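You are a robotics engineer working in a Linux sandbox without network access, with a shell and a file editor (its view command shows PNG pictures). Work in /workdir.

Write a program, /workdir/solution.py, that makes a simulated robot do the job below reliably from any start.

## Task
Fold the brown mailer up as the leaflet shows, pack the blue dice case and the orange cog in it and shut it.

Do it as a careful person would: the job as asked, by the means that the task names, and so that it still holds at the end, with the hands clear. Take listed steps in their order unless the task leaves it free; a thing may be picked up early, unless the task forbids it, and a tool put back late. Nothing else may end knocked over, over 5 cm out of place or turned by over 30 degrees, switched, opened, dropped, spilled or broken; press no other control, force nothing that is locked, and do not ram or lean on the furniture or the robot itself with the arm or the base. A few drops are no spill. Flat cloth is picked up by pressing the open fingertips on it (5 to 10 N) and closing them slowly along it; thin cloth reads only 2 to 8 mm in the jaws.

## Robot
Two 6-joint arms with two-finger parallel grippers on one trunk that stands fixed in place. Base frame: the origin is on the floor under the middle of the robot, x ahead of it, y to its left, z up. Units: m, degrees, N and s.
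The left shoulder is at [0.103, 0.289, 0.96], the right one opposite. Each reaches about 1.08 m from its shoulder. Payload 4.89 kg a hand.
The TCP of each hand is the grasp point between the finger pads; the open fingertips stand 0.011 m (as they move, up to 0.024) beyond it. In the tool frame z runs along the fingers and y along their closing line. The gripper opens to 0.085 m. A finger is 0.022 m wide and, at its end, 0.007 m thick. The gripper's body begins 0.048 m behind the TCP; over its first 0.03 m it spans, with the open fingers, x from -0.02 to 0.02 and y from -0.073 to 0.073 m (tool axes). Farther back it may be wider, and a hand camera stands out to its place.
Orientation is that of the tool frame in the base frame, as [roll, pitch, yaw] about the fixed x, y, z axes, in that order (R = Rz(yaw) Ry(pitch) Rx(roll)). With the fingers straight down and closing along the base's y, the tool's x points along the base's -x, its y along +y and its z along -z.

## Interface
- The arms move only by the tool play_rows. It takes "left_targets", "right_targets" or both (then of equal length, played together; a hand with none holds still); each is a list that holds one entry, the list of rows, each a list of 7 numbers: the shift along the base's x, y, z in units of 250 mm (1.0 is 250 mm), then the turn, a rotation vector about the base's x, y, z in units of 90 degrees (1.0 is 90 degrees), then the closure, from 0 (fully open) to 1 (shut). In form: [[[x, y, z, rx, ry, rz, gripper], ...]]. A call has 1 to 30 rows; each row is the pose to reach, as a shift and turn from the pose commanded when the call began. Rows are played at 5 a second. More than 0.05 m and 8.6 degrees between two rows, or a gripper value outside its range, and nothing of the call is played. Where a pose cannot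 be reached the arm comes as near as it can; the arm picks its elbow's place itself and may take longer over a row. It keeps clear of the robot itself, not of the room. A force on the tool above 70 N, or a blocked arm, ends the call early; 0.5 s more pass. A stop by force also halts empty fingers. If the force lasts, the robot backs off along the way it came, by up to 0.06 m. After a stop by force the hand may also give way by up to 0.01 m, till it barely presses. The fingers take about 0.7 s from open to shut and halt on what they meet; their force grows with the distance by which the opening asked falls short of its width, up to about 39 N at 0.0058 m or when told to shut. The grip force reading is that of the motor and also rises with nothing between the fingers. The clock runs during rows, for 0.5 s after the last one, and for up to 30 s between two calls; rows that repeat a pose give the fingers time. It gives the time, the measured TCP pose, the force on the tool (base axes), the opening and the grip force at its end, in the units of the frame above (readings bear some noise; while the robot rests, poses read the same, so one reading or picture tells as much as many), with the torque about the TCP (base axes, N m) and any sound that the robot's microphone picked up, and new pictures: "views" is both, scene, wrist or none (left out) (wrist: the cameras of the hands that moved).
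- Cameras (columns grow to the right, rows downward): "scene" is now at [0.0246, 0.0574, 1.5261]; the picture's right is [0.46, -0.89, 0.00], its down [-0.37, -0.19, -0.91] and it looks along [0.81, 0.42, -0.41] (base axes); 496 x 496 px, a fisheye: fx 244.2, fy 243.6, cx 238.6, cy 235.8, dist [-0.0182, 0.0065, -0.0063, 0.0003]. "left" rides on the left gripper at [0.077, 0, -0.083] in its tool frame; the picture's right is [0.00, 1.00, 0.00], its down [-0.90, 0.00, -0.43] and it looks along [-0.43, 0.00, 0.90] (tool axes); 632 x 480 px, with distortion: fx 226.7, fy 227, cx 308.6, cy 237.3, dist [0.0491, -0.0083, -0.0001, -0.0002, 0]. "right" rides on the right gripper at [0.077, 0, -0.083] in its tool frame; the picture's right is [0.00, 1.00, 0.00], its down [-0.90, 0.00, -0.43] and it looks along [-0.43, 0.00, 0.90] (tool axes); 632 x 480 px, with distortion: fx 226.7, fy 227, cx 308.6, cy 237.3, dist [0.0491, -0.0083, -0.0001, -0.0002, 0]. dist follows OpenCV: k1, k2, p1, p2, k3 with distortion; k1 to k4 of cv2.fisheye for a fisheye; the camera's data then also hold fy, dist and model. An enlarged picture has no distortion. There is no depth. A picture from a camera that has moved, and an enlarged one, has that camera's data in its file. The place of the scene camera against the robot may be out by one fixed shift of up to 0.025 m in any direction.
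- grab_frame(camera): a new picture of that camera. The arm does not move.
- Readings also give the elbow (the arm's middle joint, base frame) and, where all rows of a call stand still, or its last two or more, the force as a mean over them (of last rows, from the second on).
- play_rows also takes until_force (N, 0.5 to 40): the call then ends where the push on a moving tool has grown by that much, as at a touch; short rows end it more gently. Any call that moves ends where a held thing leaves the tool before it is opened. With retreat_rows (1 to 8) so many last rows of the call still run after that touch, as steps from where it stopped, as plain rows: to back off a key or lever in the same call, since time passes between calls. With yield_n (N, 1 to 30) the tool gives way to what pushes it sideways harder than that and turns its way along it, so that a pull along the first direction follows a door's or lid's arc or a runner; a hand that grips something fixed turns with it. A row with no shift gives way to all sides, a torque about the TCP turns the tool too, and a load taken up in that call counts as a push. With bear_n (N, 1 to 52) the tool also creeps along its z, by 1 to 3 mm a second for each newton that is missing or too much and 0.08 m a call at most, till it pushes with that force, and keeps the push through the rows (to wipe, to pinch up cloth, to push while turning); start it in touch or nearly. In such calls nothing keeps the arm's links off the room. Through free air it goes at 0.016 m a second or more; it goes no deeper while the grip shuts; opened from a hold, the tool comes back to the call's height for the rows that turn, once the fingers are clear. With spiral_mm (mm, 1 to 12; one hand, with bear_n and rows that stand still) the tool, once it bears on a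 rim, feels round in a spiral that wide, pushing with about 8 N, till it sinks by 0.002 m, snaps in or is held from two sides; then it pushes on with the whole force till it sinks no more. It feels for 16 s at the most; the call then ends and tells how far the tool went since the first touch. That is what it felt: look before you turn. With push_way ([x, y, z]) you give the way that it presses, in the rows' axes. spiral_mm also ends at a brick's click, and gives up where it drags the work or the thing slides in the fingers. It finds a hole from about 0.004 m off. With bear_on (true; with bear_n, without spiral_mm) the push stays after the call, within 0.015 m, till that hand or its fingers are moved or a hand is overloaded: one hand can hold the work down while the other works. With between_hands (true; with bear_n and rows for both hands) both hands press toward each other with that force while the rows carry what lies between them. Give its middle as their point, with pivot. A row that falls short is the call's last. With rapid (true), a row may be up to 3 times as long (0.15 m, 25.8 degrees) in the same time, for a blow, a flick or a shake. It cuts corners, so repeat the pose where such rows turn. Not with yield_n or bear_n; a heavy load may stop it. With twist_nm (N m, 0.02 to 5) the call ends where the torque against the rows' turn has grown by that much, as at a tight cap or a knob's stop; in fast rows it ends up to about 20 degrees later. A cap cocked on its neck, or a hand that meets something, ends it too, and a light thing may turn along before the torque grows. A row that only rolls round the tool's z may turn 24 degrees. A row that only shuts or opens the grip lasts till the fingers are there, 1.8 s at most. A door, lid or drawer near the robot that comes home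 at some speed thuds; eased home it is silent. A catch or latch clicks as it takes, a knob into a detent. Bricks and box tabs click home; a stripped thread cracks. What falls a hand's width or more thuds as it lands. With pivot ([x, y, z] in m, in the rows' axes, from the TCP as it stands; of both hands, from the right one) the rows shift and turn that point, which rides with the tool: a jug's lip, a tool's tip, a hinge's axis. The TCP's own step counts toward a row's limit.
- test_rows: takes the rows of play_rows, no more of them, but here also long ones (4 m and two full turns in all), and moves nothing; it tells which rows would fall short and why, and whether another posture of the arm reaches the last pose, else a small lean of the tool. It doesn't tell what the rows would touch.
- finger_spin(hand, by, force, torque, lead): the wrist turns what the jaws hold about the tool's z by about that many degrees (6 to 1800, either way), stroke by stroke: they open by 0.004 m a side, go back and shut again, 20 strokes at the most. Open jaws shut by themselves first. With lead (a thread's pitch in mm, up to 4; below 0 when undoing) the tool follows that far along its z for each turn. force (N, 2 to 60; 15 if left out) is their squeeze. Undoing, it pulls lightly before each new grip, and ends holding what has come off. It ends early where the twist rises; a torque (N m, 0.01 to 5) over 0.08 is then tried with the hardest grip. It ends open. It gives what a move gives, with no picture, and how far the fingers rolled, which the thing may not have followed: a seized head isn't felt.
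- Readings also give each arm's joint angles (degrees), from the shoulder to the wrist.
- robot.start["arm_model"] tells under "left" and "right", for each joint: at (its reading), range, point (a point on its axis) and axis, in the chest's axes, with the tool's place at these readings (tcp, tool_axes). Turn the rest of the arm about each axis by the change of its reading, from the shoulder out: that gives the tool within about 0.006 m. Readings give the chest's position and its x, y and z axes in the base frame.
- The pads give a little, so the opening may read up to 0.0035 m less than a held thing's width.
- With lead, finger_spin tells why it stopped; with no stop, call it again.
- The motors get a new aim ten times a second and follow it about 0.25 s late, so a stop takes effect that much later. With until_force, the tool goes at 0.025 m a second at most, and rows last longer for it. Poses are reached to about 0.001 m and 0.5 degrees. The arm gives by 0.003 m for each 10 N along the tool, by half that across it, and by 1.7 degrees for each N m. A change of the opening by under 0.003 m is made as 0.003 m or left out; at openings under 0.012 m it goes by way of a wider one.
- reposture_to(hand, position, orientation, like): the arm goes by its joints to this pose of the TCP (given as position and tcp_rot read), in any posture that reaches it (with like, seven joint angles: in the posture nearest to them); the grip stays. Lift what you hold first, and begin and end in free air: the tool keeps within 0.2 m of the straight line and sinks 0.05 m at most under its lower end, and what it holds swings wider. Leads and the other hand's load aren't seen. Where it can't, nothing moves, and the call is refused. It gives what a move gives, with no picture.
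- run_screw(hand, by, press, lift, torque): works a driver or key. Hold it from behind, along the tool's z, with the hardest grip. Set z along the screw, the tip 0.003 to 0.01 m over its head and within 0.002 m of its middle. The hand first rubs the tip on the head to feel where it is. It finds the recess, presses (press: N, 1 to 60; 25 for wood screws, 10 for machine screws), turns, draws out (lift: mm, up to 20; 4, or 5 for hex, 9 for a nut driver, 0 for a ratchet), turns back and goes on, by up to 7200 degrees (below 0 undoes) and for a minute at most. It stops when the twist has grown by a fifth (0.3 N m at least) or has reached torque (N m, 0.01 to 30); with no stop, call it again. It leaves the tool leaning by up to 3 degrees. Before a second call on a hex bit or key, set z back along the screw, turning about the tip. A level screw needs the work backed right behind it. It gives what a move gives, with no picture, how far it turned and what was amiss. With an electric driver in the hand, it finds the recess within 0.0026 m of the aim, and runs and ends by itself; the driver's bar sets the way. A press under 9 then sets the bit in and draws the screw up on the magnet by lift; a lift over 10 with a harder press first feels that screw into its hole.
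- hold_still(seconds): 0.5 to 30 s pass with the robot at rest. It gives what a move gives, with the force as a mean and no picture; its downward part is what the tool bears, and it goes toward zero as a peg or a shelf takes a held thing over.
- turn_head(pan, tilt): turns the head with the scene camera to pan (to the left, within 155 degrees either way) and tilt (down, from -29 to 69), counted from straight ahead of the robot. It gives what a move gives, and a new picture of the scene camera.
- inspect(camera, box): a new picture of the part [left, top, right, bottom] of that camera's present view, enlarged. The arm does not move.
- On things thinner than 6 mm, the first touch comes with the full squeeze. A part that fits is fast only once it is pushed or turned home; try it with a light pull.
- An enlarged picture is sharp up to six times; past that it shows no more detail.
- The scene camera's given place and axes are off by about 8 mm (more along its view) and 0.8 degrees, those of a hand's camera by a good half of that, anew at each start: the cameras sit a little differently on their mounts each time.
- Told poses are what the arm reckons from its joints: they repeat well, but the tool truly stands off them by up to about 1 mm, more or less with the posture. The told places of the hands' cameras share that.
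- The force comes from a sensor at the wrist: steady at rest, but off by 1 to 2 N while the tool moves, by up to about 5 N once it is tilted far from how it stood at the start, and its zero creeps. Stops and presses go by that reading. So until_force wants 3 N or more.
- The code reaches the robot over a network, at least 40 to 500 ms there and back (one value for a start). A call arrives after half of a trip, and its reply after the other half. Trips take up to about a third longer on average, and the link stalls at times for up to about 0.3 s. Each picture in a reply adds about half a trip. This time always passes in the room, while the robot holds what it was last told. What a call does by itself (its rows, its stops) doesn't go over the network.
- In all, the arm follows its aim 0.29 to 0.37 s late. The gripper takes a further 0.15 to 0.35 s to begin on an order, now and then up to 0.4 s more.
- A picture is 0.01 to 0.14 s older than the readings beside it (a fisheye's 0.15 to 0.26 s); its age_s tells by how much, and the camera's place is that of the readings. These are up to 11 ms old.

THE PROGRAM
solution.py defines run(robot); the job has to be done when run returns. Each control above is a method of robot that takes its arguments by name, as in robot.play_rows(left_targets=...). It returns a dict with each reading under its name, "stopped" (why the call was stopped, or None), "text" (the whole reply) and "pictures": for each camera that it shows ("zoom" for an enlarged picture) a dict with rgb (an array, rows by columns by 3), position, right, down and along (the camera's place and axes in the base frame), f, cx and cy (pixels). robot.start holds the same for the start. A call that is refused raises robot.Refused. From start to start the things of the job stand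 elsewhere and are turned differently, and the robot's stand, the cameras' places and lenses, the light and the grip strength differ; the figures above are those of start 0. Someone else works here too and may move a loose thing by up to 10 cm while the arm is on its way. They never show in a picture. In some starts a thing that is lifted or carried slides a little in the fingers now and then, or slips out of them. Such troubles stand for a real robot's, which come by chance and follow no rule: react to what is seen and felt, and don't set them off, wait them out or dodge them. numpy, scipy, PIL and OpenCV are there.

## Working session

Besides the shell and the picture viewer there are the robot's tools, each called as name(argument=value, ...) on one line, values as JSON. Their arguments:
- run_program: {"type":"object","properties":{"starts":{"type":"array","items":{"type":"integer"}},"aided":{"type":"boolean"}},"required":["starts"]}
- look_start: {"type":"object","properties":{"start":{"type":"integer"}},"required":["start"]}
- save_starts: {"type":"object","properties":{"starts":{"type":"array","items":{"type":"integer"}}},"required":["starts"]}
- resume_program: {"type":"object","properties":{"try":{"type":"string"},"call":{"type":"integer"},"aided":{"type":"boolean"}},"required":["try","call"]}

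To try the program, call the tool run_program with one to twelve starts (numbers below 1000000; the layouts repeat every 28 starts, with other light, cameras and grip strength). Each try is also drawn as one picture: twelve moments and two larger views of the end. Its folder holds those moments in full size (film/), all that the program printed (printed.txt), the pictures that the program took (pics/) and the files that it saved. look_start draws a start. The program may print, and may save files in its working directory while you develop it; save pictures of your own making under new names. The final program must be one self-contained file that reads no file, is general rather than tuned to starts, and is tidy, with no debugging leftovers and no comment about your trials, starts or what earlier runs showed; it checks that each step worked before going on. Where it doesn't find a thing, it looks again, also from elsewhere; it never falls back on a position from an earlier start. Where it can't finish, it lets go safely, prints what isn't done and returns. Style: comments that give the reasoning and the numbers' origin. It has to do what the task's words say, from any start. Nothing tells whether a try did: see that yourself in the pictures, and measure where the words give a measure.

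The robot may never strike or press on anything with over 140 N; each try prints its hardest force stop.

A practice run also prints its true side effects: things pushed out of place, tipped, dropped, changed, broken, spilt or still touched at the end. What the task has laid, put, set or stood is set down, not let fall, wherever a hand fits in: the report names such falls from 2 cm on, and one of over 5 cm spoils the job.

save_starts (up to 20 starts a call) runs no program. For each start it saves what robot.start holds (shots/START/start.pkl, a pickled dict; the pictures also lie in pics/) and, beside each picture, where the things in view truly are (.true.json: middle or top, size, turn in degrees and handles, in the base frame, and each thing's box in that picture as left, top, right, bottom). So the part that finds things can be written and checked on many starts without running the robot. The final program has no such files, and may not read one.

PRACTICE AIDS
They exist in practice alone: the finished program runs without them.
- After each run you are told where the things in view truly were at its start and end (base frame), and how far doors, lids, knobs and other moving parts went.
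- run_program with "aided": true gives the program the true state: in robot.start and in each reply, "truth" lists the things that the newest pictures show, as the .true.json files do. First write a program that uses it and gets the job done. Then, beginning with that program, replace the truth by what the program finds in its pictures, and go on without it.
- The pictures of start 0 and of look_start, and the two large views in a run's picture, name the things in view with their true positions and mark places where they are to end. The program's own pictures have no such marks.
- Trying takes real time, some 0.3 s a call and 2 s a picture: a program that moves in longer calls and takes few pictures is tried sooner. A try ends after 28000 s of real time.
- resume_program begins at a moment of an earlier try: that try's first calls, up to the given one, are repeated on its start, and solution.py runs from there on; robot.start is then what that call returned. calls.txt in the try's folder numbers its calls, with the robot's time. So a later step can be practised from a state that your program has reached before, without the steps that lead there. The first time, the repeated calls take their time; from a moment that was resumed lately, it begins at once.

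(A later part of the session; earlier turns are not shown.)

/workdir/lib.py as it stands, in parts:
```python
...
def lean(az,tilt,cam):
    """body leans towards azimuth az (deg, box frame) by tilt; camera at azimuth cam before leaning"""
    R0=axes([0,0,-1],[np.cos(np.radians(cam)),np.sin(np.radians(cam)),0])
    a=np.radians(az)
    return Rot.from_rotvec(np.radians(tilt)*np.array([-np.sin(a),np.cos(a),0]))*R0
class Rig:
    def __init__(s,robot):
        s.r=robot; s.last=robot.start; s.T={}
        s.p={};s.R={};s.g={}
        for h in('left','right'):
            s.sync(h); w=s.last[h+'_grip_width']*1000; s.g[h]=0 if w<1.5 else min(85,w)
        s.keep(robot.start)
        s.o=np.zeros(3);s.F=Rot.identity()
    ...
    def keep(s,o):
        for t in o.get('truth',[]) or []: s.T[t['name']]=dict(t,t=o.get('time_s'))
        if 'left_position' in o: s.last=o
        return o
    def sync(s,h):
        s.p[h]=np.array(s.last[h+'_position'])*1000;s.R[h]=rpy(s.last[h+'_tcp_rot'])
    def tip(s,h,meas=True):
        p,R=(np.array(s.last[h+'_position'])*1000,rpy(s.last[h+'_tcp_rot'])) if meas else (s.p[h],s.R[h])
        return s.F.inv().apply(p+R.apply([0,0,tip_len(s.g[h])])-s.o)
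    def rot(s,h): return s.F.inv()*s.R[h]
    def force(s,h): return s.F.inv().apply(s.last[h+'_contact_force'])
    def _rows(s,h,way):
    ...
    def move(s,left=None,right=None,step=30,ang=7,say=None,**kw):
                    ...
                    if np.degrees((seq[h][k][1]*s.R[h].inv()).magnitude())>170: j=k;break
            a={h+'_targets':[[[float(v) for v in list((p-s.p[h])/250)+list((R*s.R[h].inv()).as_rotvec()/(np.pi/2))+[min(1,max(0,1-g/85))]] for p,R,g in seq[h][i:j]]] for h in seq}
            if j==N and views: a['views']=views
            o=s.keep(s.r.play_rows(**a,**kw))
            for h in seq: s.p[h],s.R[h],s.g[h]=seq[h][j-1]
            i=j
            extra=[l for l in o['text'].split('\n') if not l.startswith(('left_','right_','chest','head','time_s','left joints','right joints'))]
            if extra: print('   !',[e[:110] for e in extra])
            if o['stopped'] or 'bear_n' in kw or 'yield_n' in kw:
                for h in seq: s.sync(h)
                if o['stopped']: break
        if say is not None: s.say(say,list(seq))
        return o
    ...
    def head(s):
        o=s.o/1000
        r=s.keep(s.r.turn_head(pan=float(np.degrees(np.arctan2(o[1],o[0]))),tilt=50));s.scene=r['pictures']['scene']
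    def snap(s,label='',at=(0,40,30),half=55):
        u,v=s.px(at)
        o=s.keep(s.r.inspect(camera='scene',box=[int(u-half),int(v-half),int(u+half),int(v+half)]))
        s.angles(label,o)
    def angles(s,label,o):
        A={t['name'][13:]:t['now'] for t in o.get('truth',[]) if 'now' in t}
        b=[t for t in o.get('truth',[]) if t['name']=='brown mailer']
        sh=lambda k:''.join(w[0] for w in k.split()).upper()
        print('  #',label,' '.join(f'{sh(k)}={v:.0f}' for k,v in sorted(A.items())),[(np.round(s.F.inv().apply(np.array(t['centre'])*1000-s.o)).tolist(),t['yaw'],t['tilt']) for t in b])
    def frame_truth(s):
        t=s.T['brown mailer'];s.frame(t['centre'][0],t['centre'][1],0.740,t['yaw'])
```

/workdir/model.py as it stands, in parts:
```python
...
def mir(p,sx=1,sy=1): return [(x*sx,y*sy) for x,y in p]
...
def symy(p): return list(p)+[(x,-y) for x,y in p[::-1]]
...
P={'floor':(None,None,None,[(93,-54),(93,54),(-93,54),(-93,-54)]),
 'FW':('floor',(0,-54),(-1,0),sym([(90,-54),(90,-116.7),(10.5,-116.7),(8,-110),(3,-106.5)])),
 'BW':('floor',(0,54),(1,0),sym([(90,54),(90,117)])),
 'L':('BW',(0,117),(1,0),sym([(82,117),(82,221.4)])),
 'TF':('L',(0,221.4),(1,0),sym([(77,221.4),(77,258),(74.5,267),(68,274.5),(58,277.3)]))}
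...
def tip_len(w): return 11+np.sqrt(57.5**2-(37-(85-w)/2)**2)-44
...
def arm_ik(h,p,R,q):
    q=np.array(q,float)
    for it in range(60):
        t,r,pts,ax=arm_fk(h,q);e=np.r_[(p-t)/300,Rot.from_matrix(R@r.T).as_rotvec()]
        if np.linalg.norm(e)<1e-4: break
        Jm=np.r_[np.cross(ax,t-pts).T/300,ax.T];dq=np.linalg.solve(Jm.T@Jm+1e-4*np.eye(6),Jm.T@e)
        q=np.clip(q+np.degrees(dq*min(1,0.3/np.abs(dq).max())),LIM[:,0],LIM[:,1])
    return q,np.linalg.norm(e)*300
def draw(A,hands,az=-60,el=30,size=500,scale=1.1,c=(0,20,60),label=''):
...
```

View /tmp/m.png

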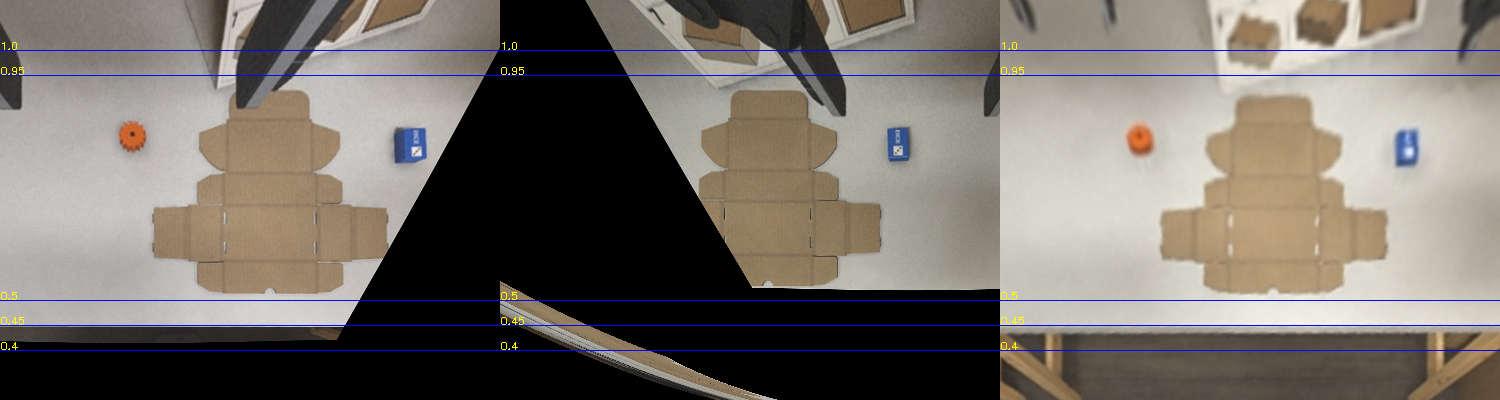

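```bash
cd /workdir; cat > sur.py <<'E'
"""My own surrogate of the cell, built from measured numbers; same calls as the robot."""
import numpy as np, mujoco, sys
from scipy.spatial.transform import Rotation as Rot
import model as M
LONG={'FW':'front wall','BW':'back wall','L':'lid','TF':'tuck flap'}
for a,b in(('L','left'),('R','right')):
    for k,v in dict(FE='front ear',BE='back ear',LW='lid wing',OW='outer wall',WT='wall top',IW='inner wall').items(): LONG[a+k]=b+' '+v
LEN={'FW':180,'BW':180,'L':164,'TF':154,'FE':57,'BE':57,'LW':96,'OW':111,'WT':102,'IW':102}
RANGE={'WT':(-20,95),'IW':(-20,95)}
def key(n): return n if n in LEN else n[1:]
def mesh(name,poly,piv):
    v=[(x-piv[0],y-piv[1],z) for x,y in poly for z in(-1.5,1.5)]
    return f'<mesh name="{name}" vertex="{" ".join(f"{c/1000:.5f}" for p in v for c in p)}"/>'
def rect(x0,x1,y0,y1): return [(x0,y0),(x1,y0),(x1,y1),(x0,y1)]
def build(o,yaw,edge,mu):
    meshes=[]
    def body(n):
        par,piv,ax,poly=M.P[n];piv=piv or(0,0);pp=(M.P[par][1] or(0,0)) if par else None
        s=-1 if n[0]=='L' and n!='L' else 1
        polys=[poly]
        if n=='floor': polys=[rect(-84.3,84.3,-54,54)]+[M.mir(rect(*a),t) for t in(1,-1) for a in((89,93,-54,54),(84.3,89,40,54),(84.3,89,-54,-40),(84.3,89,-17,17))]
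        if n=='FW': polys=[rect(-90,90,-116.7,-54)]
        if n[1:]=='IW': polys=[M.mir(M.symy([(162.9,51),(223,48)]),s)]
        if n[1:]=='OW': polys=[poly]
        g=''
        for i,p in enumerate(polys):
            meshes.append(mesh(f'{n}{i}',p,piv));g+=f'<geom name="{n}.{i}" class="card" type="mesh" mesh="{n}{i}"/>'
        if par is None: head=f'<body name="{n}" pos="{o[0]} {o[1]} 0.7415" euler="0 0 {yaw}"><freejoint/>'
        else:
            lo,hi=RANGE.get(key(n),(-120,178))
            head=f'<body name="{n}" pos="{(piv[0]-pp[0])/1000} {(piv[1]-pp[1])/1000} 0"><joint name="{n}" axis="{ax[0]} {ax[1]} 0" armature="5e-5" damping="0.004" stiffness="1" range="{lo} {hi}" solreflimit="0.003 1" solimplimit="0.99 0.999 0.001"/>'
        return head+g+''.join(body(c) for c in M.P if M.P[c][0]==n)+'</body>'
    card=body('floor')
    hands=''
    for h,ct,ca in(('left',2,5),('right',4,3)):
        G=lambda n,t,size,pos='0.001 0 0',c='hand',ex='euler="1 0 0"':f'<geom name="{h}.{n}" class="{c}" contype="{ct}" conaffinity="{ca}" type="{t}" size="{size}" pos="{pos}" {ex}/>'
        s=f'<body name="{h}" gravcomp="1"><inertial pos="0 0 0" mass="0.3" diaginertia="0.003 0.003 0.003"/>'
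        s+=''.join(f'<joint name="{h}{a}" type="slide" axis="{v}" stiffness="2600" damping="45"/>' for a,v in(('x','1 0 0'),('y','0 1 0'),('z','0 0 1')))
        s+=f'<joint name="{h}b" type="ball" stiffness="34" damping="0.5"/>'
        s+=G('palm','box','0.024 0.04 0.016','0 0 -0.0784',ex='')+G('base','cylinder','0.039 0.09','0 0 -0.183',ex='')+G('cam','box','0.014 0.014 0.014','0.077 0 -0.091',ex='')+G('stalk','box','0.02 0.005 0.008','0.055 0 -0.106',ex='')
        for n,sg in(('+',1),('-',-1)):
            s+=G('spr'+n,'box','0.0195 0.006 0.031')+G('cpl'+n,'box','0.0135 0.006 0.028')+G('drv'+n,'box','0.0135 0.006 0.02')
            s+=f'<body name="{h}f{n}" gravcomp="1" pos="0 0 0.011"><inertial pos="0 0 0" mass="0.1" diaginertia="1e-4 1e-4 1e-4"/><joint name="{h}f{n}" type="slide" axis="0 {sg} 0" damping="60" range="0 0.043"/>'
            s+=G('pad'+n,'box','0.011 0.00375 0.01875',f'0 {sg*.00375} -0.01875','pad','')+G('fin'+n,'box','0.007 0.003 0.019',f'0 {sg*.0105} -0.025',ex='')+G('fol'+n,'box','0.0135 0.015 0.008',f'0 {sg*.0167} -0.048',ex='')+'</body>'
        hands+=s+'</body>'
    return f'''<mujoco><option timestep="0.001" integrator="implicitfast" cone="elliptic" impratio="10"><flag midphase="disable"/></option>
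<default><geom solref="0.003 1" solimp="0.97 0.995 0.001"/><default class="card"><geom density="170" friction="{mu['card']}" contype="1" conaffinity="7"/></default>
<default class="hand"><geom friction="{mu['hand']}" priority="1"/></default><default class="pad"><geom friction="{mu['pad']}" priority="2"/></default></default>
<asset>{''.join(meshes)}</asset><worldbody><geom name="table" type="box" size="0.4 0.7 0.02" pos="{edge+0.4} 0 0.72" friction="{mu['table']}" priority="1" contype="1" conaffinity="7"/>{card}{hands}</worldbody>
<equality>{''.join(f'<joint joint1="{h}f+" joint2="{h}f-" solref="0.003 1" solimp="0.99 0.999 0.001"/>' for h in('left','right'))}</equality>
<actuator>{''.join(f'<position name="{h}{n}" joint="{h}f{n}" kp="13000" forcerange="-39 39"/>' for h in('left','right') for n in '+-')}</actuator></mujoco>'''
class Refused(Exception): pass
class Sur:
    Refused=Refused
    def __init__(s,o=(0.522,-0.05),yaw=-90,edge=0.447,my=0.27,mu=None,folded=None,err=(0,0,0),quiet=False,vary=None):
        mu=dict(dict(card=.4,table=.4,pad=.7,hand=.6),**(mu or{}));s.quiet=quiet
        s.m=m=mujoco.MjModel.from_xml_string(build(o,yaw,edge,mu));s.d=d=mujoco.MjData(m);s.err=err
        s.N=list(LONG);s.ja=np.array([m.joint(n).qposadr[0] for n in s.N]);s.ji=np.array([m.joint(n).id for n in s.N])
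        s.My=np.array([my*LEN[key(n)]/180*(vary or{}).get(n,1) for n in s.N]);s.mx=np.full(len(s.N),11.3);s.rest=np.zeros(len(s.N))
        for n,(mx,rest,now) in (folded or{}).items(): i=s.N.index(n);s.mx[i]=mx;s.rest[i]=rest;d.qpos[s.ja[i]]=np.radians(now)
        s.p={'left':np.array([.5,.35,1.05]),'right':np.array([.5,-.35,1.05])};s.R={h:Rot.from_euler('xyz',[180,0,180],degrees=True) for h in s.p};s.w={h:.085 for h in s.p};s.wa=dict(s.w);s.wg={h:-1 for h in s.p}
        s.q={'left':np.array([-10,10,100,110,90,-10.]),'right':np.array([-10,10,100,110,90,-10.])}
        for h in s.p:
            a=m.joint(h+'x').qposadr[0];d.qpos[a:a+3]=s.p[h];d.qpos[a+3:a+7]=s.R[h].as_quat(scalar_first=True);d.qpos[a+7:a+9]=.0425
            s.q[h],_=M.arm_ik(h,s.p[h]*1000,s.R[h].as_matrix(),s.q[h])
        s.shots=[];s.log={};s.latch=None;s.wait(.1);s.start=s.reply()
    def aim(s,h,p,R,w,dt):
        m=s.m;a=m.joint(h+'x').qposadr[0];m.qpos_spring[a:a+3]=p;m.qpos_spring[a+3:a+7]=R.as_quat(scalar_first=True)
        s.wa[h]+=np.clip(w-s.wa[h],-.12*dt,.12*dt);i=m.actuator(h+'+').id;s.d.ctrl[i:i+2]=s.wa[h]/2
        W=float(np.clip(s.d.qpos[a+7:a+9].sum()*1000,0,85))
        if abs(W-s.wg[h])>.02:
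            s.wg[h]=W;e=M.tip_len(W);y=W/2;k=(85-W)/85*.8;kn=(30.6+31.7*np.cos(k-.119),54.9+31.7*np.sin(k-.119)-138.4)
            for n,sg in(('+',1),('-',-1)):
                m.body_pos[m.body(f'{h}f{n}').id,2]=e/1000
                for g,A,B in(('spr',(y+7.7,e-44.5),(13.2,60.9-138.4)),('cpl',(y+25.7,e-51),kn),('drv',kn,(30.6,54.9-138.4))):
                    i=m.geom(f'{h}.{g}{n}').id;m.geom_pos[i]=(0,sg*(A[0]+B[0])/2000,(A[1]+B[1])/2000);t=np.arctan2(-sg*(A[0]-B[0]),A[1]-B[1]);m.geom_quat[i]=(np.cos(t/2),np.sin(t/2),0,0)
    def tick(s,n=10):
        th=np.degrees(s.d.qpos[s.ja]);s.mx=np.maximum(s.mx,np.abs(th));e=.425*s.mx+6.5
        s.rest=np.clip(s.rest,th-e,th+e);s.m.qpos_spring[s.ja]=np.radians(s.rest);s.m.jnt_stiffness[s.ji]=s.My/np.radians(e)
        if s.latch: s.latch(s)
        mujoco.mj_step(s.m,s.d,n)
    def note(s):
        f=np.zeros(6);acc={}
        for i,c in enumerate(s.d.contact):
            a,b=sorted(s.m.geom(g).name for g in c.geom)
            ha,hb=[x.startswith(('left','right')) for x in(a,b)]
            if not(ha or hb) and 'table' in(a,b): continue
            if ha and hb and a[:4]==b[:4]: continue
            mujoco.mj_contactForce(s.m,s.d,i,f);k=tuple(x[0]+x[x.index('.'):] if hh else x.split('.')[0] for x,hh in((a,ha),(b,hb)));acc[k]=acc.get(k,0)+f[0]
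        for k,v in acc.items(): s.log[k]=max(s.log.get(k,0),v)
    def wait(s,t):
        for i in range(int(t*100)):
            for h in s.p: s.aim(h,s.p[h],s.R[h],s.w[h],.01)
            s.tick()
    def pose(s,h):
        a=s.m.joint(h+'x').qposadr[0];return s.d.qpos[a:a+3].copy(),Rot.from_quat(s.d.qpos[a+3:a+7],scalar_first=True),s.d.qpos[a+7:a+9].sum()
    def F(s,h):
        a=s.m.joint(h+'x').dofadr[0];return s.d.qfrc_constraint[a:a+3].copy()
    def angles(s): return {n:float(np.degrees(s.d.qpos[a])) for n,a in zip(s.N,s.ja)}
    def reply(s,stopped=None):
        o={'stopped':stopped,'text':stopped or 'time_s','time_s':round(s.d.time,1),'pictures':{'scene':dict(position=np.array([0,0,1.5]),right=np.array([0,-1.,0]),down=np.array([-1.,0,0]),along=np.array([0,0,-1.]),f=244,fy=244,cx=240,cy=240,dist=[0]*4)}}
        for h in s.p:
            p,R,w=s.pose(h);a=s.m.joint(h+'x').dofadr[0]
            o.update({h+'_position':list(p),h+'_tcp_rot':list(R.as_euler('xyz',degrees=True)),h+'_contact_force':list(s.F(h)),h+'_moment':list(R.apply(s.d.qfrc_constraint[a+3:a+6])),h+'_grip_width':w,h+'_grasp_force':abs(s.d.actuator_force[s.m.actuator(h+'+').id]),h+'_joint angles':list(np.insert(s.q[h],2,0))})
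        R=Rot.from_quat(s.d.qpos[3:7],scalar_first=True)
        o['truth']=[dict(name='brown mailer',centre=list(s.d.qpos[:3]+[s.err[0]/1000,s.err[1]/1000,0]),yaw=round(R.as_euler('xyz',degrees=True)[2]+s.err[2],1),tilt=round(float(np.degrees(np.arccos(min(1,R.as_matrix()[2,2])))),1))]+[dict(name='brown mailer '+LONG[n],now=v) for n,v in s.angles().items()]
        return o
    def play_rows(s,left_targets=None,right_targets=None,until_force=None,bear_n=None,push_way=None,bear_on=False,views=None,**kw):
        rows={h:np.array(r[0]) for h,r in(('left',left_targets),('right',right_targets)) if r is not None};s.log={}
        p0={h:s.p[h].copy() for h in rows};R0=dict(s.R);F0={h:s.F(h) for h in rows};creep={h:np.zeros(3) for h in rows};stop=None;warn=set()
        n=len(next(iter(rows.values())));assert n<=30
        for i in range(n+1):
            seg={}
            for h,r in rows.items():
                a=r[i-1] if i else np.r_[np.zeros(6),1-s.w[h]/.085];b=r[min(i,n-1)]
                Ra,Rb=[Rot.from_rotvec(x[3:6]*np.pi/2)*R0[h] for x in(a,b)];w=(Rb*Ra.inv()).as_rotvec();seg[h]=(a,b,Ra,w)
                if np.linalg.norm(b[:3]-a[:3])>.2001 or np.degrees(np.linalg.norm(w))>8.61: raise Refused('row too long')
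                s.q[h],e=M.arm_ik(h,(p0[h]+b[:3]*.25)*1000,Rb.as_matrix(),s.q[h])
                if e>1: warn.add(f'{h} unreachable')
                if s.q[h][2]<15: warn.add(f'{h} near stretched')
                if abs(np.sin(np.radians(s.q[h][4])))<.25: warn.add(f'{h} near wrist singularity')
            T=.5 if i==n else .2
            if until_force: T=max([T]+[np.linalg.norm(b[:3]-a[:3])*.25/.025 for a,b,_,_ in seg.values()])
            if i<n and all(np.allclose(a[:6],b[:6]) for a,b,_,_ in seg.values()): T=max([T]+[abs(a[6]-b[6])*.7 for a,b,_,_ in seg.values()])
            K=int(round(T*100))
            for k in range(1,K+1):
                for h,(a,b,Ra,w) in seg.items():
                    t=k/K;s.R[h]=Rot.from_rotvec(w*t)*Ra;s.w[h]=(1-b[6])*.085
                    if bear_n:
                        u=np.array(push_way,float) if push_way is not None else s.R[h].apply([0,0,1]);u/=np.linalg.norm(u)
                        creep[h]+=u*np.clip((bear_n+s.F(h)@u)*.002,-.025,.025)*.01
                    s.p[h]=p0[h]+(a[:3]+(b[:3]-a[:3])*t)*.25+creep[h]
                for h in s.p: s.aim(h,s.p[h],s.R[h],s.w[h],.01)
                s.tick()
                if k%5==0: s.note()
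                for h,(a,b,_,_) in seg.items():
                    dv=b[:3]-a[:3];L=np.linalg.norm(dv)
                    if np.linalg.norm(s.F(h))>70 and not bear_n: stop='force above 70 N'
                    if until_force and L>1e-6 and -(s.F(h)-F0[h])@dv/L>until_force: stop='the force on the tool changed by as much as was asked'
                if stop: break
            if stop:
                for h in rows: s.p[h]=s.pose(h)[0]
                s.wait(.5);break
        if not s.quiet: print('      ~',' '.join(f'{a}/{b}:{v:.0f}' for (a,b),v in sorted(s.log.items()) if v>.3),*warn)
        return s.reply(stop)
    def hold_still(s,seconds): s.wait(seconds);return s.reply()
    def turn_head(s,**k): return s.reply()
    def inspect(s,**k):
        R=Rot.from_quat(s.d.qpos[3:7],scalar_first=True);o=s.d.qpos[:3]-R.apply([0,0,.0015]);H=[]
        for h in s.p:
            p,r,w=s.pose(h);w=float(np.clip(w*1000,0,85));H.append((R.inv().apply(p-o)*1000+(R.inv()*r).apply([0,0,M.tip_len(w)]),R.inv()*r,w))
        s.shots.append((s.angles(),H));return s.reply()
    def film(s,out='/tmp/m.png',cols=4,idx=None,**kw):
        from PIL import Image
        ims=[M.draw(*s.shots[i],label=str(i),**kw) for i in (idx or range(len(s.shots)))]
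        while len(ims)%cols: ims.append(ims[0]*0)
        Image.fromarray(np.vstack([np.hstack(ims[i:i+cols]) for i in range(0,len(ims),cols)])).save(out)
E
python3 - <<'E'
import re
s=open('/workdir/lib.py').read()
s=s.replace("sorted(A.items()))","sorted(A.items()) if abs(v)>=0.5)")
s=s.replace("if o['stopped'] or 'bear_n'","if o['stopped'] or 'bear_n'")
open('/workdir/lib.py','w').write(s)
E
cat > ph1.py <<'E'
def sind(a): return np.sin(np.radians(a))
def cosd(a): return np.cos(np.radians(a))
def rz(a): return Rot.from_euler('z',a,degrees=True)
def rx(a): return Rot.from_euler('x',a,degrees=True)
def ry(a): return Rot.from_euler('y',a,degrees=True)
DOWN=lean(0,0,-90)
OTHER={'left':'right','right':'left'}
SIDE={'left':-1,'right':1}
def at(point,R,local,w=None):
    """waypoint that puts the tool's point local (from the tip's middle) on point"""
    return (np.array(point,float)-R.apply(local),R,w)
def wall_pt(sy,X,a,r,n=0):
    """point of the front (sy=-1) or back wall at angle a: r from the hinge, n to its inside"""
    return np.array([X,sy*(54+r*cosd(a)-n*sind(a)),1.5+r*sind(a)+n*cosd(a)])
def press(r,h,point,R,w,force):
    p=np.array(point,float)
    r.move(**{h:[(p+[0,0,12],R,w)]})
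    r.move(**{h:[(None,)]*6},bear_n=force,push_way=[0,0,-1],bear_on=True,say='hold')
def hold_flap(r,h,force=40):
    s=SIDE[h];R=lean(90-90*s,30,90-90*s)
    r.move(**{h:[((s*185,0,110),R,70)]})
    press(r,h,(s*175,0,8),R,70,force)
def fold_front(r):
    R=lean(135,45,135)
    r.move(left=[((-25,30,110),R,0)],right=[((25,-150,110),rx(25)*DOWN,0)])
    press(r,'left',(-25,30,10),R,0,35)
    R=rx(25)*DOWN
    def way(a,pre=0):
        if a<=65: return at(wall_pt(-1,25,a,63,-1.5)+[0,pre,0],R,(-11,0,-15))
        return at(wall_pt(-1,25,a,48,-1.5),R,(-11,0,0))
    r.move(right=[(way(0,-12)[0]+[0,0,30],),way(0,-12)])
    r.move(right=[way(0,3)]+[way(a,3) for a in range(5,31,5)],step=5,say='F30');r.snap('F30')
    r.move(right=[way(a,max(0,(60-a)/10)) for a in range(40,141,10)],step=12,say='F140');r.snap('F140')
    for a in (120,100,90,80):
        r.move(right=[way(a)],step=12,say=f'back{a}')
    r.move(right=[way(60),(way(60)[0]+[30,-20,60],)],left=[(r.tip('left')+[0,0,20],),((-40,20,100),)]);r.snap('F rest')
def fold_back(r):
    hold_flap(r,'left')
    X=-10;w=40
    A=(11,w/2+3,0);B=(11,-w/2-4,-10)
    r.move(right=[((X,100,130),DOWN,w),((X,300,60),rz(6)*DOWN),((X,298,6),)])
    def edge(h,pre,dx):
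        return np.array([X+dx,54+np.sqrt(223.3**2-h*h)-pre,h])
    R=rz(6)*DOWN
    r.move(right=[at(edge(-1,-8,-23),R,A),at(edge(-1,4,-23),R,A)],step=4,say='B push')
    r.move(right=[at(edge(h,4,-23),ry(h*1.1)*R,A) for h in(3,6,9,12)],step=4,say='B A');r.snap('B A')
    r.move(right=[at(edge(13,4,24),ry(13)*rz(-6)*DOWN,B)],step=4,say='B B');r.snap('B B')
    def way(a,rad,lean_,pre=0,b=0):
        return at(wall_pt(1,X+24,a,rad,-1.5)-[0,pre,0],rx(-lean_)*ry(13)*rz(-6)*DOWN,(11,B[1],-b))
    r.move(right=[way(a,223,max(0,(a-20)*.55),5,10) for a in range(6,67,6)],step=25,say='B66');r.snap('B66')
    r.move(right=[way(75,208,25),way(90,175,25),way(110,130,25),way(125,120,15),way(141,120,5)],step=20,say='B141');r.snap('B141')
    r.move(right=[way(125,140,15),way(110,170,25),way(90,205,25),way(75,210,25),way(62,215,25),way(62,250,20)],step=25);r.snap('B rest')
def fold_ear(r,h,sy,wall=71):
    s=SIDE[h]
    def way(al,rad=33,gap=0):
        az=np.interp(al,[0,90,170],[20,-15,-80]);tilt=np.interp(al,[0,90,170],[40,30,12])
        R=lean(np.degrees(np.arctan2(sy*sind(az),s*cosd(az))),tilt,-90)
        rho=12.5+gap
        d=rad*cosd(al)+rho*sind(al);n=rad*sind(al)-rho*cosd(al)
        return (wall_pt(sy,s*(90+d),wall,24,n),R,0)
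    p,R,_=way(0,38,12)
    r.move(**{h:[(p+[s*70,0,80],R,0),(p+[s*25,0,15],),(p,)]})
    r.move(**{h:[way(a) for a in range(0,91,15)]},step=12,say='ear90');r.snap('ear90')
    r.move(**{h:[way(a) for a in range(105,181,15)]},step=12,say='ear180');r.snap('ear180')
    r.move(**{h:[way(a) for a in (150,120,90,70)]+[(way(70)[0]+[s*50,0,70],)]},step=20);r.snap('ear rest')
E
cat > t.py <<'E'
import sur,time
exec(open('lib.py').read());exec(open('ph1.py').read())
t=time.time()
S=sur.Sur();r=Rig(S);r.frame_truth();r.head()
fold_front(r);fold_back(r);fold_ear(r,'right',1);fold_ear(r,'right',-1)
print(time.time()-t)
S.film(size=400,scale=.8,cols=5,c=(0,50,70))
E
python3 t.py
```

```text
      ~ 
      ~ 
      ~ floor/l.pad+:20 floor/l.pad-:20
hold t=7.4 | l tip [-25.0, 30.0, 10.8] F [-0.4, 0.4, 34.7] w -0.0
      ~ floor/l.pad+:20 floor/l.pad-:20
      ~ FW/r.pad+:4 FW/r.pad-:4 floor/l.pad+:20 floor/l.pad-:20
F30 t=12.4 | r tip [25.1, -112.3, 12.8] F [0.4, -7.2, -0.9] w 0.0
  # F30 FW=30 [([0.0, 0.0, 2.0], np.float64(-89.9), 0.1)]
      ~ FW/r.pad+:6 FW/r.pad-:5 LFE/LOW:12 LFE/floor:27 RFE/ROW:12 RFE/floor:27 floor/l.pad+:17 floor/l.pad-:19
F140 t=15.1 | r tip [25.0, -30.7, 32.1] F [0.1, -6.7, 8.4] w -0.0
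  # F140 FW=135 LFE=-3 RFE=-3 [([0.0, 0.0, 2.0], np.float64(-89.8), 0.0)]
      ~ FW/r.pad+:5 FW/r.pad-:4 LFE/LOW:9 LFE/floor:19 RFE/ROW:9 RFE/floor:19 floor/l.pad+:17 floor/l.pad-:19
back120 t=16.0 | r tip [25.1, -42.4, 40.5] F [0.2, -2.9, 3.4] w -0.0
      ~ FW/r.pad+:3 FW/r.pad-:1 floor/l.pad+:17 floor/l.pad-:19
back100 t=16.9 | r tip [25.0, -58.0, 45.0] F [0.1, -2.2, 1.5] w -0.0
      ~ FW/r.pad+:3 floor/l.pad+:17 floor/l.pad-:19
back90 t=17.6 | r tip [25.0, -66.1, 45.2] F [0.0, -3.0, -2.2] w -0.0
      ~ FW/r.pad+:3 floor/l.pad+:17 floor/l.pad-:19
back80 t=18.3 | r tip [25.0, -74.1, 44.0] F [0.0, -0.8, 0.3] w -0.0
      ~ floor/l.pad+:10 floor/l.pad-:12
  # F rest FW=71 [([0.0, 0.0, 2.0], np.float64(-89.8), 0.0)]
      ~ 
      ~ LIW/l.pad+:5 LIW/l.pad-:5
      ~ LIW/l.pad+:20 LIW/l.pad-:20
hold t=24.5 | l tip [-175.1, -0.2, 8.1] F [-0.2, -0.0, 40.0] w 70.0
      ~ LIW/l.pad+:20 LIW/l.pad-:20
      ~ LIW/l.pad+:20 LIW/l.pad-:20 TF/r.pad+:9 r.pad+/table:4 r.pad-/table:4
B push t=30.1 | r tip [-10.6, 290.2, 0.1] F [1.8, 9.0, 2.8] w 39.8
      ~ LIW/l.pad+:20 LIW/l.pad-:20 TF/r.pad+:8 r.pad-/table:2
B A t=31.4 | r tip [-10.9, 288.9, 7.0] F [2.3, 6.3, 0.0] w 39.8
  # B A BW=2 FW=71 L=2 TF=1 [([-0.0, -2.0, 2.0], np.float64(-90.4), 0.0)]
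      ~ LIW/l.pad+:21 LIW/l.pad-:20 TF/r.pad+:5 TF/r.pad-:6
B B t=32.3 | r tip [-9.5, 288.2, 8.3] F [2.2, 4.5, -0.1] w 40.1
  # B B FW=71 [([-0.0, -3.0, 2.0], np.float64(-90.5), 0.0)]
      ~ BW/LLW:11 BW/RLW:11 LIW/l.pad+:21 LIW/l.pad-:20 TF/r.pad-:9
B66 t=35.0 | r tip [-10.4, 151.3, 194.7] F [0.0, 0.0, 0.0] w 40.0
  # B66 FW=71 LIW=1 LWT=-1 L=9 [([-0.0, -5.0, 2.0], np.float64(-91.0), 0.1)]
      ~ LIW/l.pad+:20 LIW/l.pad-:20
B141 t=38.1 | r tip [-8.1, -24.5, 82.1] F [0.0, 0.0, 0.0] w 40.0
  # B141 FW=71 L=9 [([-0.0, -4.0, 2.0], np.float64(-91.1), 0.0)]
      ~ LIW/l.pad+:20 LIW/l.pad-:21
  # B rest FW=71 L=9 [([-0.0, -4.0, 2.0], np.float64(-91.1), 0.0)]
      ~ LIW/l.pad+:20 LIW/l.pad-:20
      ~ LIW/l.pad+:20 LIW/l.pad-:20
ear90 t=46.6 | r tip [102.5, 30.6, 34.9] F [0.0, 0.0, 0.0] w -0.0
  # ear90 FW=71 L=9 [([-0.0, -4.0, 2.0], np.float64(-91.1), 0.0)]
      ~ LIW/l.pad+:20 LIW/l.pad-:20
ear180 t=48.3 | r tip [57.0, 50.0, 28.3] F [0.0, 0.0, 0.0] w -0.0
  # ear180 FW=71 L=9 [([-0.0, -4.0, 2.0], np.float64(-91.1), 0.0)]
      ~ LIW/l.pad+:20 LIW/l.pad-:20
  # ear rest FW=71 L=9 [([-0.0, -4.0, 2.0], np.float64(-91.1), 0.0)]
      ~ LIW/l.pad+:20 LIW/l.pad-:20
      ~ LIW/l.pad+:20 LIW/l.pad-:22 RFE/r.fin+:3 RFE/r.pad+:3
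ear90 t=55.4 | r tip [103.4, -31.2, 35.0] F [2.3, -1.5, 0.1] w -0.1
  # ear90 BW=-1 FW=84 LBE=2 LIW=1 LOW=1 L=9 RFE=83 [([-0.0, -0.0, 5.0], np.float64(-89.7), 2.0)]
      ~ LIW/l.pad+:21 LIW/l.pad-:21 RFE/r.fin+:7 RFE/r.pad+:4
ear180 t=57.1 | r tip [57.5, -49.4, 28.7] F [1.2, 1.4, 1.2] w -0.1
  # ear180 FW=59 LIW=1 LWT=-1 L=9 RFE=167 [([-0.0, -1.0, 2.0], np.float64(-90.0), 0.0)]
      ~ LIW/l.pad+:21 LIW/l.pad-:20 RFE/r.fin+:1 RFE/r.pad+:3
  # ear rest FW=71 L=9 RFE=90 [([-0.0, -1.0, 2.0], np.float64(-90.0), 0.0)]
16.709706783294678
```

```bash
cd /workdir && ls && cat lib.py && cat ph1.py
```

```text
__pycache__
cam.py
e1.py
lib.py
mk.sh
model.py
mont.py
notes
ph1.py
pics
runs
shots
solution.py
start0
sur.py
t.py
import numpy as np, json
from scipy.spatial.transform import Rotation as Rot
def rpy(v): return Rot.from_euler('xyz',v,degrees=True)
def unit(v):
    v=np.array(v,float); return v/np.linalg.norm(v)
def tip_len(w):
    return 11+np.sqrt(57.5**2-(37-(85-w)/2)**2)-44
def axes(z,x):
    """tool rotation: fingers along z, camera side towards x"""
    z=unit(z);x=np.array(x,float);x=unit(x-z*(x@z))
    return Rot.from_matrix(np.c_[x,np.cross(z,x),z])
def lean(az,tilt,cam):
    """body leans towards azimuth az (deg, box frame) by tilt; camera at azimuth cam before leaning"""
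    R0=axes([0,0,-1],[np.cos(np.radians(cam)),np.sin(np.radians(cam)),0])
    a=np.radians(az)
    return Rot.from_rotvec(np.radians(tilt)*np.array([-np.sin(a),np.cos(a),0]))*R0
class Rig:
    def __init__(s,robot):
        s.r=robot; s.last=robot.start; s.T={}
        s.p={};s.R={};s.g={}
        for h in('left','right'):
            s.sync(h); w=s.last[h+'_grip_width']*1000; s.g[h]=0 if w<1.5 else min(85,w)
        s.keep(robot.start)
        s.o=np.zeros(3);s.F=Rot.identity()
    def frame(s,x,y,z,yaw):
        s.o=np.array([x,y,z])*1000;s.F=Rot.from_euler('z',yaw,degrees=True)
    def keep(s,o):
        for t in o.get('truth',[]) or []: s.T[t['name']]=dict(t,t=o.get('time_s'))
        if 'left_position' in o: s.last=o
        return o
    def sync(s,h):
        s.p[h]=np.array(s.last[h+'_position'])*1000;s.R[h]=rpy(s.last[h+'_tcp_rot'])
    def tip(s,h,meas=True):
        p,R=(np.array(s.last[h+'_position'])*1000,rpy(s.last[h+'_tcp_rot'])) if meas else (s.p[h],s.R[h])
        return s.F.inv().apply(p+R.apply([0,0,tip_len(s.g[h])])-s.o)
    def rot(s,h): return s.F.inv()*s.R[h]
    def force(s,h): return s.F.inv().apply(s.last[h+'_contact_force'])
    def _rows(s,h,way):
        """way: list of (tip pos, R or None, opening or None) in box frame -> base poses"""
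        out=[];R=s.rot(h);g=s.g[h];p=s.tip(h,False)
        for w in way:
            w=tuple(w)+(None,)*(3-len(w))
            p=p if w[0] is None else np.array(w[0],float)
            R=R if w[1] is None else w[1]; g=g if w[2] is None else w[2]
            out.append((p,R,g))
        return out
    def move(s,left=None,right=None,step=30,ang=7,say=None,**kw):
        ways={h:s._rows(h,w) for h,w in(('left',left),('right',right)) if w is not None}
        n=max(len(w) for w in ways.values())
        for h in ways: ways[h]+= [ways[h][-1]]*(n-len(ways[h]))
        cur={h:(s.tip(h,False),s.rot(h),s.g[h]) for h in ways}
        seq={h:[] for h in ways}
        for i in range(n):
            m=1
            for h in ways:
                a,b=cur[h],ways[h][i]
                m=max(m,np.linalg.norm(b[0]-a[0])/step,np.degrees((b[1]*a[1].inv()).magnitude())/ang)
            m=int(np.ceil(m-1e-6))
            for h in ways:
                a,b=cur[h],ways[h][i];w=(b[1]*a[1].inv()).as_rotvec()
                for k in range(1,m+1):
                    t=k/m;R=s.F*Rot.from_rotvec(w*t)*a[1];g=a[2]+(b[2]-a[2])*t
                    seq[h].append((s.o+s.F.apply(a[0]+(b[0]-a[0])*t)-R.apply([0,0,tip_len(g)]),R,g))
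                cur[h]=b
        N=len(next(iter(seq.values())));views=kw.pop('views',None)
        if 'push_way' in kw: kw['push_way']=[float(v) for v in s.F.apply(kw['push_way'])]
        i=0
        while i<N:
            j=min(N,i+30)
            for h in seq:
                for k in range(i,j):
                    if np.degrees((seq[h][k][1]*s.R[h].inv()).magnitude())>170: j=k;break
            a={h+'_targets':[[[float(v) for v in list((p-s.p[h])/250)+list((R*s.R[h].inv()).as_rotvec()/(np.pi/2))+[min(1,max(0,1-g/85))]] for p,R,g in seq[h][i:j]]] for h in seq}
            if j==N and views: a['views']=views
            o=s.keep(s.r.play_rows(**a,**kw))
            for h in seq: s.p[h],s.R[h],s.g[h]=seq[h][j-1]
            i=j
            extra=[l for l in o['text'].split('\n') if not l.startswith(('left_','right_','chest','head','time_s','left joints','right joints'))]
            if extra: print('   !',[e[:110] for e in extra])
            if o['stopped'] or 'bear_n' in kw or 'yield_n' in kw:
                for h in seq: s.sync(h)
                if o['stopped']: break
        if say is not None: s.say(say,list(seq))
        return o
    def say(s,label,hs=('left','right')):
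        print(f"{label} t={s.last['time_s']}",*[f"| {h[0]} tip {np.round(s.tip(h),1).tolist()} F {np.round(s.force(h),1).tolist()} w {s.last[h+'_grip_width']*1000:.1f}" for h in hs])
    def px(s,P):
        c=s.scene;P=(s.o+s.F.apply(P))/1000-c['position']
        x=P@c['right'];y=P@c['down'];z=P@c['along'];d=c['dist']
        r=np.hypot(x,y);th=np.arctan2(r,z);td=th*(1+d[0]*th**2+d[1]*th**4+d[2]*th**6+d[3]*th**8)
        return np.array([x*td/r*c['f']+c['cx'],y*td/r*c['fy']+c['cy']])
    def head(s):
        o=s.o/1000
        r=s.keep(s.r.turn_head(pan=float(np.degrees(np.arctan2(o[1],o[0]))),tilt=50));s.scene=r['pictures']['scene']
    def snap(s,label='',at=(0,40,30),half=55):
        u,v=s.px(at)
        o=s.keep(s.r.inspect(camera='scene',box=[int(u-half),int(v-half),int(u+half),int(v+half)]))
        s.angles(label,o)
    def angles(s,label,o):
        A={t['name'][13:]:t['now'] for t in o.get('truth',[]) if 'now' in t}
        b=[t for t in o.get('truth',[]) if t['name']=='brown mailer']
        sh=lambda k:''.join(w[0] for w in k.split()).upper()
        print('  #',label,' '.join(f'{sh(k)}={v:.0f}' for k,v in sorted(A.items()) if abs(v)>=0.5),[(np.round(s.F.inv().apply(np.array(t['centre'])*1000-s.o)).tolist(),t['yaw'],t['tilt']) for t in b])
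    def frame_truth(s):
        t=s.T['brown mailer'];s.frame(t['centre'][0],t['centre'][1],0.740,t['yaw'])
def sind(a): return np.sin(np.radians(a))
def cosd(a): return np.cos(np.radians(a))
def rz(a): return Rot.from_euler('z',a,degrees=True)
def rx(a): return Rot.from_euler('x',a,degrees=True)
def ry(a): return Rot.from_euler('y',a,degrees=True)
DOWN=lean(0,0,-90)
OTHER={'left':'right','right':'left'}
SIDE={'left':-1,'right':1}
def at(point,R,local,w=None):
    """waypoint that puts the tool's point local (from the tip's middle) on point"""
    return (np.array(point,float)-R.apply(local),R,w)
def wall_pt(sy,X,a,r,n=0):
    """point of the front (sy=-1) or back wall at angle a: r from the hinge, n to its inside"""
    return np.array([X,sy*(54+r*cosd(a)-n*sind(a)),1.5+r*sind(a)+n*cosd(a)])
def press(r,h,point,R,w,force):
    p=np.array(point,float)
    r.move(**{h:[(p+[0,0,12],R,w)]})
    r.move(**{h:[(None,)]*6},bear_n=force,push_way=[0,0,-1],bear_on=True,say='hold')
def hold_flap(r,h,force=40):
    s=SIDE[h];R=lean(90-90*s,30,90-90*s)
    r.move(**{h:[((s*185,0,110),R,70)]})
    press(r,h,(s*175,0,8),R,70,force)
def fold_front(r):
    R=lean(135,45,135)
    r.move(left=[((-25,30,110),R,0)],right=[((25,-150,110),rx(25)*DOWN,0)])
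    press(r,'left',(-25,30,10),R,0,35)
    R=rx(25)*DOWN
    def way(a,pre=0):
        if a<=65: return at(wall_pt(-1,25,a,63,-1.5)+[0,pre,0],R,(-11,0,-15))
        return at(wall_pt(-1,25,a,48,-1.5),R,(-11,0,0))
    r.move(right=[(way(0,-12)[0]+[0,0,30],),way(0,-12)])
    r.move(right=[way(0,3)]+[way(a,3) for a in range(5,31,5)],step=5,say='F30');r.snap('F30')
    r.move(right=[way(a,max(0,(60-a)/10)) for a in range(40,141,10)],step=12,say='F140');r.snap('F140')
    for a in (120,100,90,80):
        r.move(right=[way(a)],step=12,say=f'back{a}')
    r.move(right=[way(60),(way(60)[0]+[30,-20,60],)],left=[(r.tip('left')+[0,0,20],),((-40,20,100),)]);r.snap('F rest')
def fold_back(r):
    hold_flap(r,'left')
    X=-10;w=40
    A=(11,w/2+3,0);B=(11,-w/2-4,-10)
    r.move(right=[((X,100,130),DOWN,w),((X,300,60),rz(6)*DOWN),((X,298,6),)])
    def edge(h,pre,dx):
        return np.array([X+dx,54+np.sqrt(223.3**2-h*h)-pre,h])
    R=rz(6)*DOWN
    r.move(right=[at(edge(-1,-8,-23),R,A),at(edge(-1,4,-23),R,A)],step=4,say='B push')
    r.move(right=[at(edge(h,4,-23),ry(h*1.1)*R,A) for h in(3,6,9,12)],step=4,say='B A');r.snap('B A')
    r.move(right=[at(edge(13,4,24),ry(13)*rz(-6)*DOWN,B)],step=4,say='B B');r.snap('B B')
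    def way(a,rad,lean_,pre=0,b=0):
        return at(wall_pt(1,X+24,a,rad,-1.5)-[0,pre,0],rx(-lean_)*ry(13)*rz(-6)*DOWN,(11,B[1],-b))
    r.move(right=[way(a,223,max(0,(a-20)*.55),5,10) for a in range(6,67,6)],step=25,say='B66');r.snap('B66')
    r.move(right=[way(75,208,25),way(90,175,25),way(110,130,25),way(125,120,15),way(141,120,5)],step=20,say='B141');r.snap('B141')
    r.move(right=[way(125,140,15),way(110,170,25),way(90,205,25),way(75,210,25),way(62,215,25),way(62,250,20)],step=25);r.snap('B rest')
def fold_ear(r,h,sy,wall=71):
    s=SIDE[h]
    def way(al,rad=33,gap=0):
        az=np.interp(al,[0,90,170],[20,-15,-80]);tilt=np.interp(al,[0,90,170],[40,30,12])
        R=lean(np.degrees(np.arctan2(sy*sind(az),s*cosd(az))),tilt,-90)
        rho=12.5+gap
        d=rad*cosd(al)+rho*sind(al);n=rad*sind(al)-rho*cosd(al)
        return (wall_pt(sy,s*(90+d),wall,24,n),R,0)
    p,R,_=way(0,38,12)
    r.move(**{h:[(p+[s*70,0,80],R,0),(p+[s*25,0,15],),(p,)]})
    r.move(**{h:[way(a) for a in range(0,91,15)]},step=12,say='ear90');r.snap('ear90')
    r.move(**{h:[way(a) for a in range(105,181,15)]},step=12,say='ear180');r.snap('ear180')
    r.move(**{h:[way(a) for a in (150,120,90,70)]+[(way(70)[0]+[s*50,0,70],)]},step=20);r.snap('ear rest')
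```

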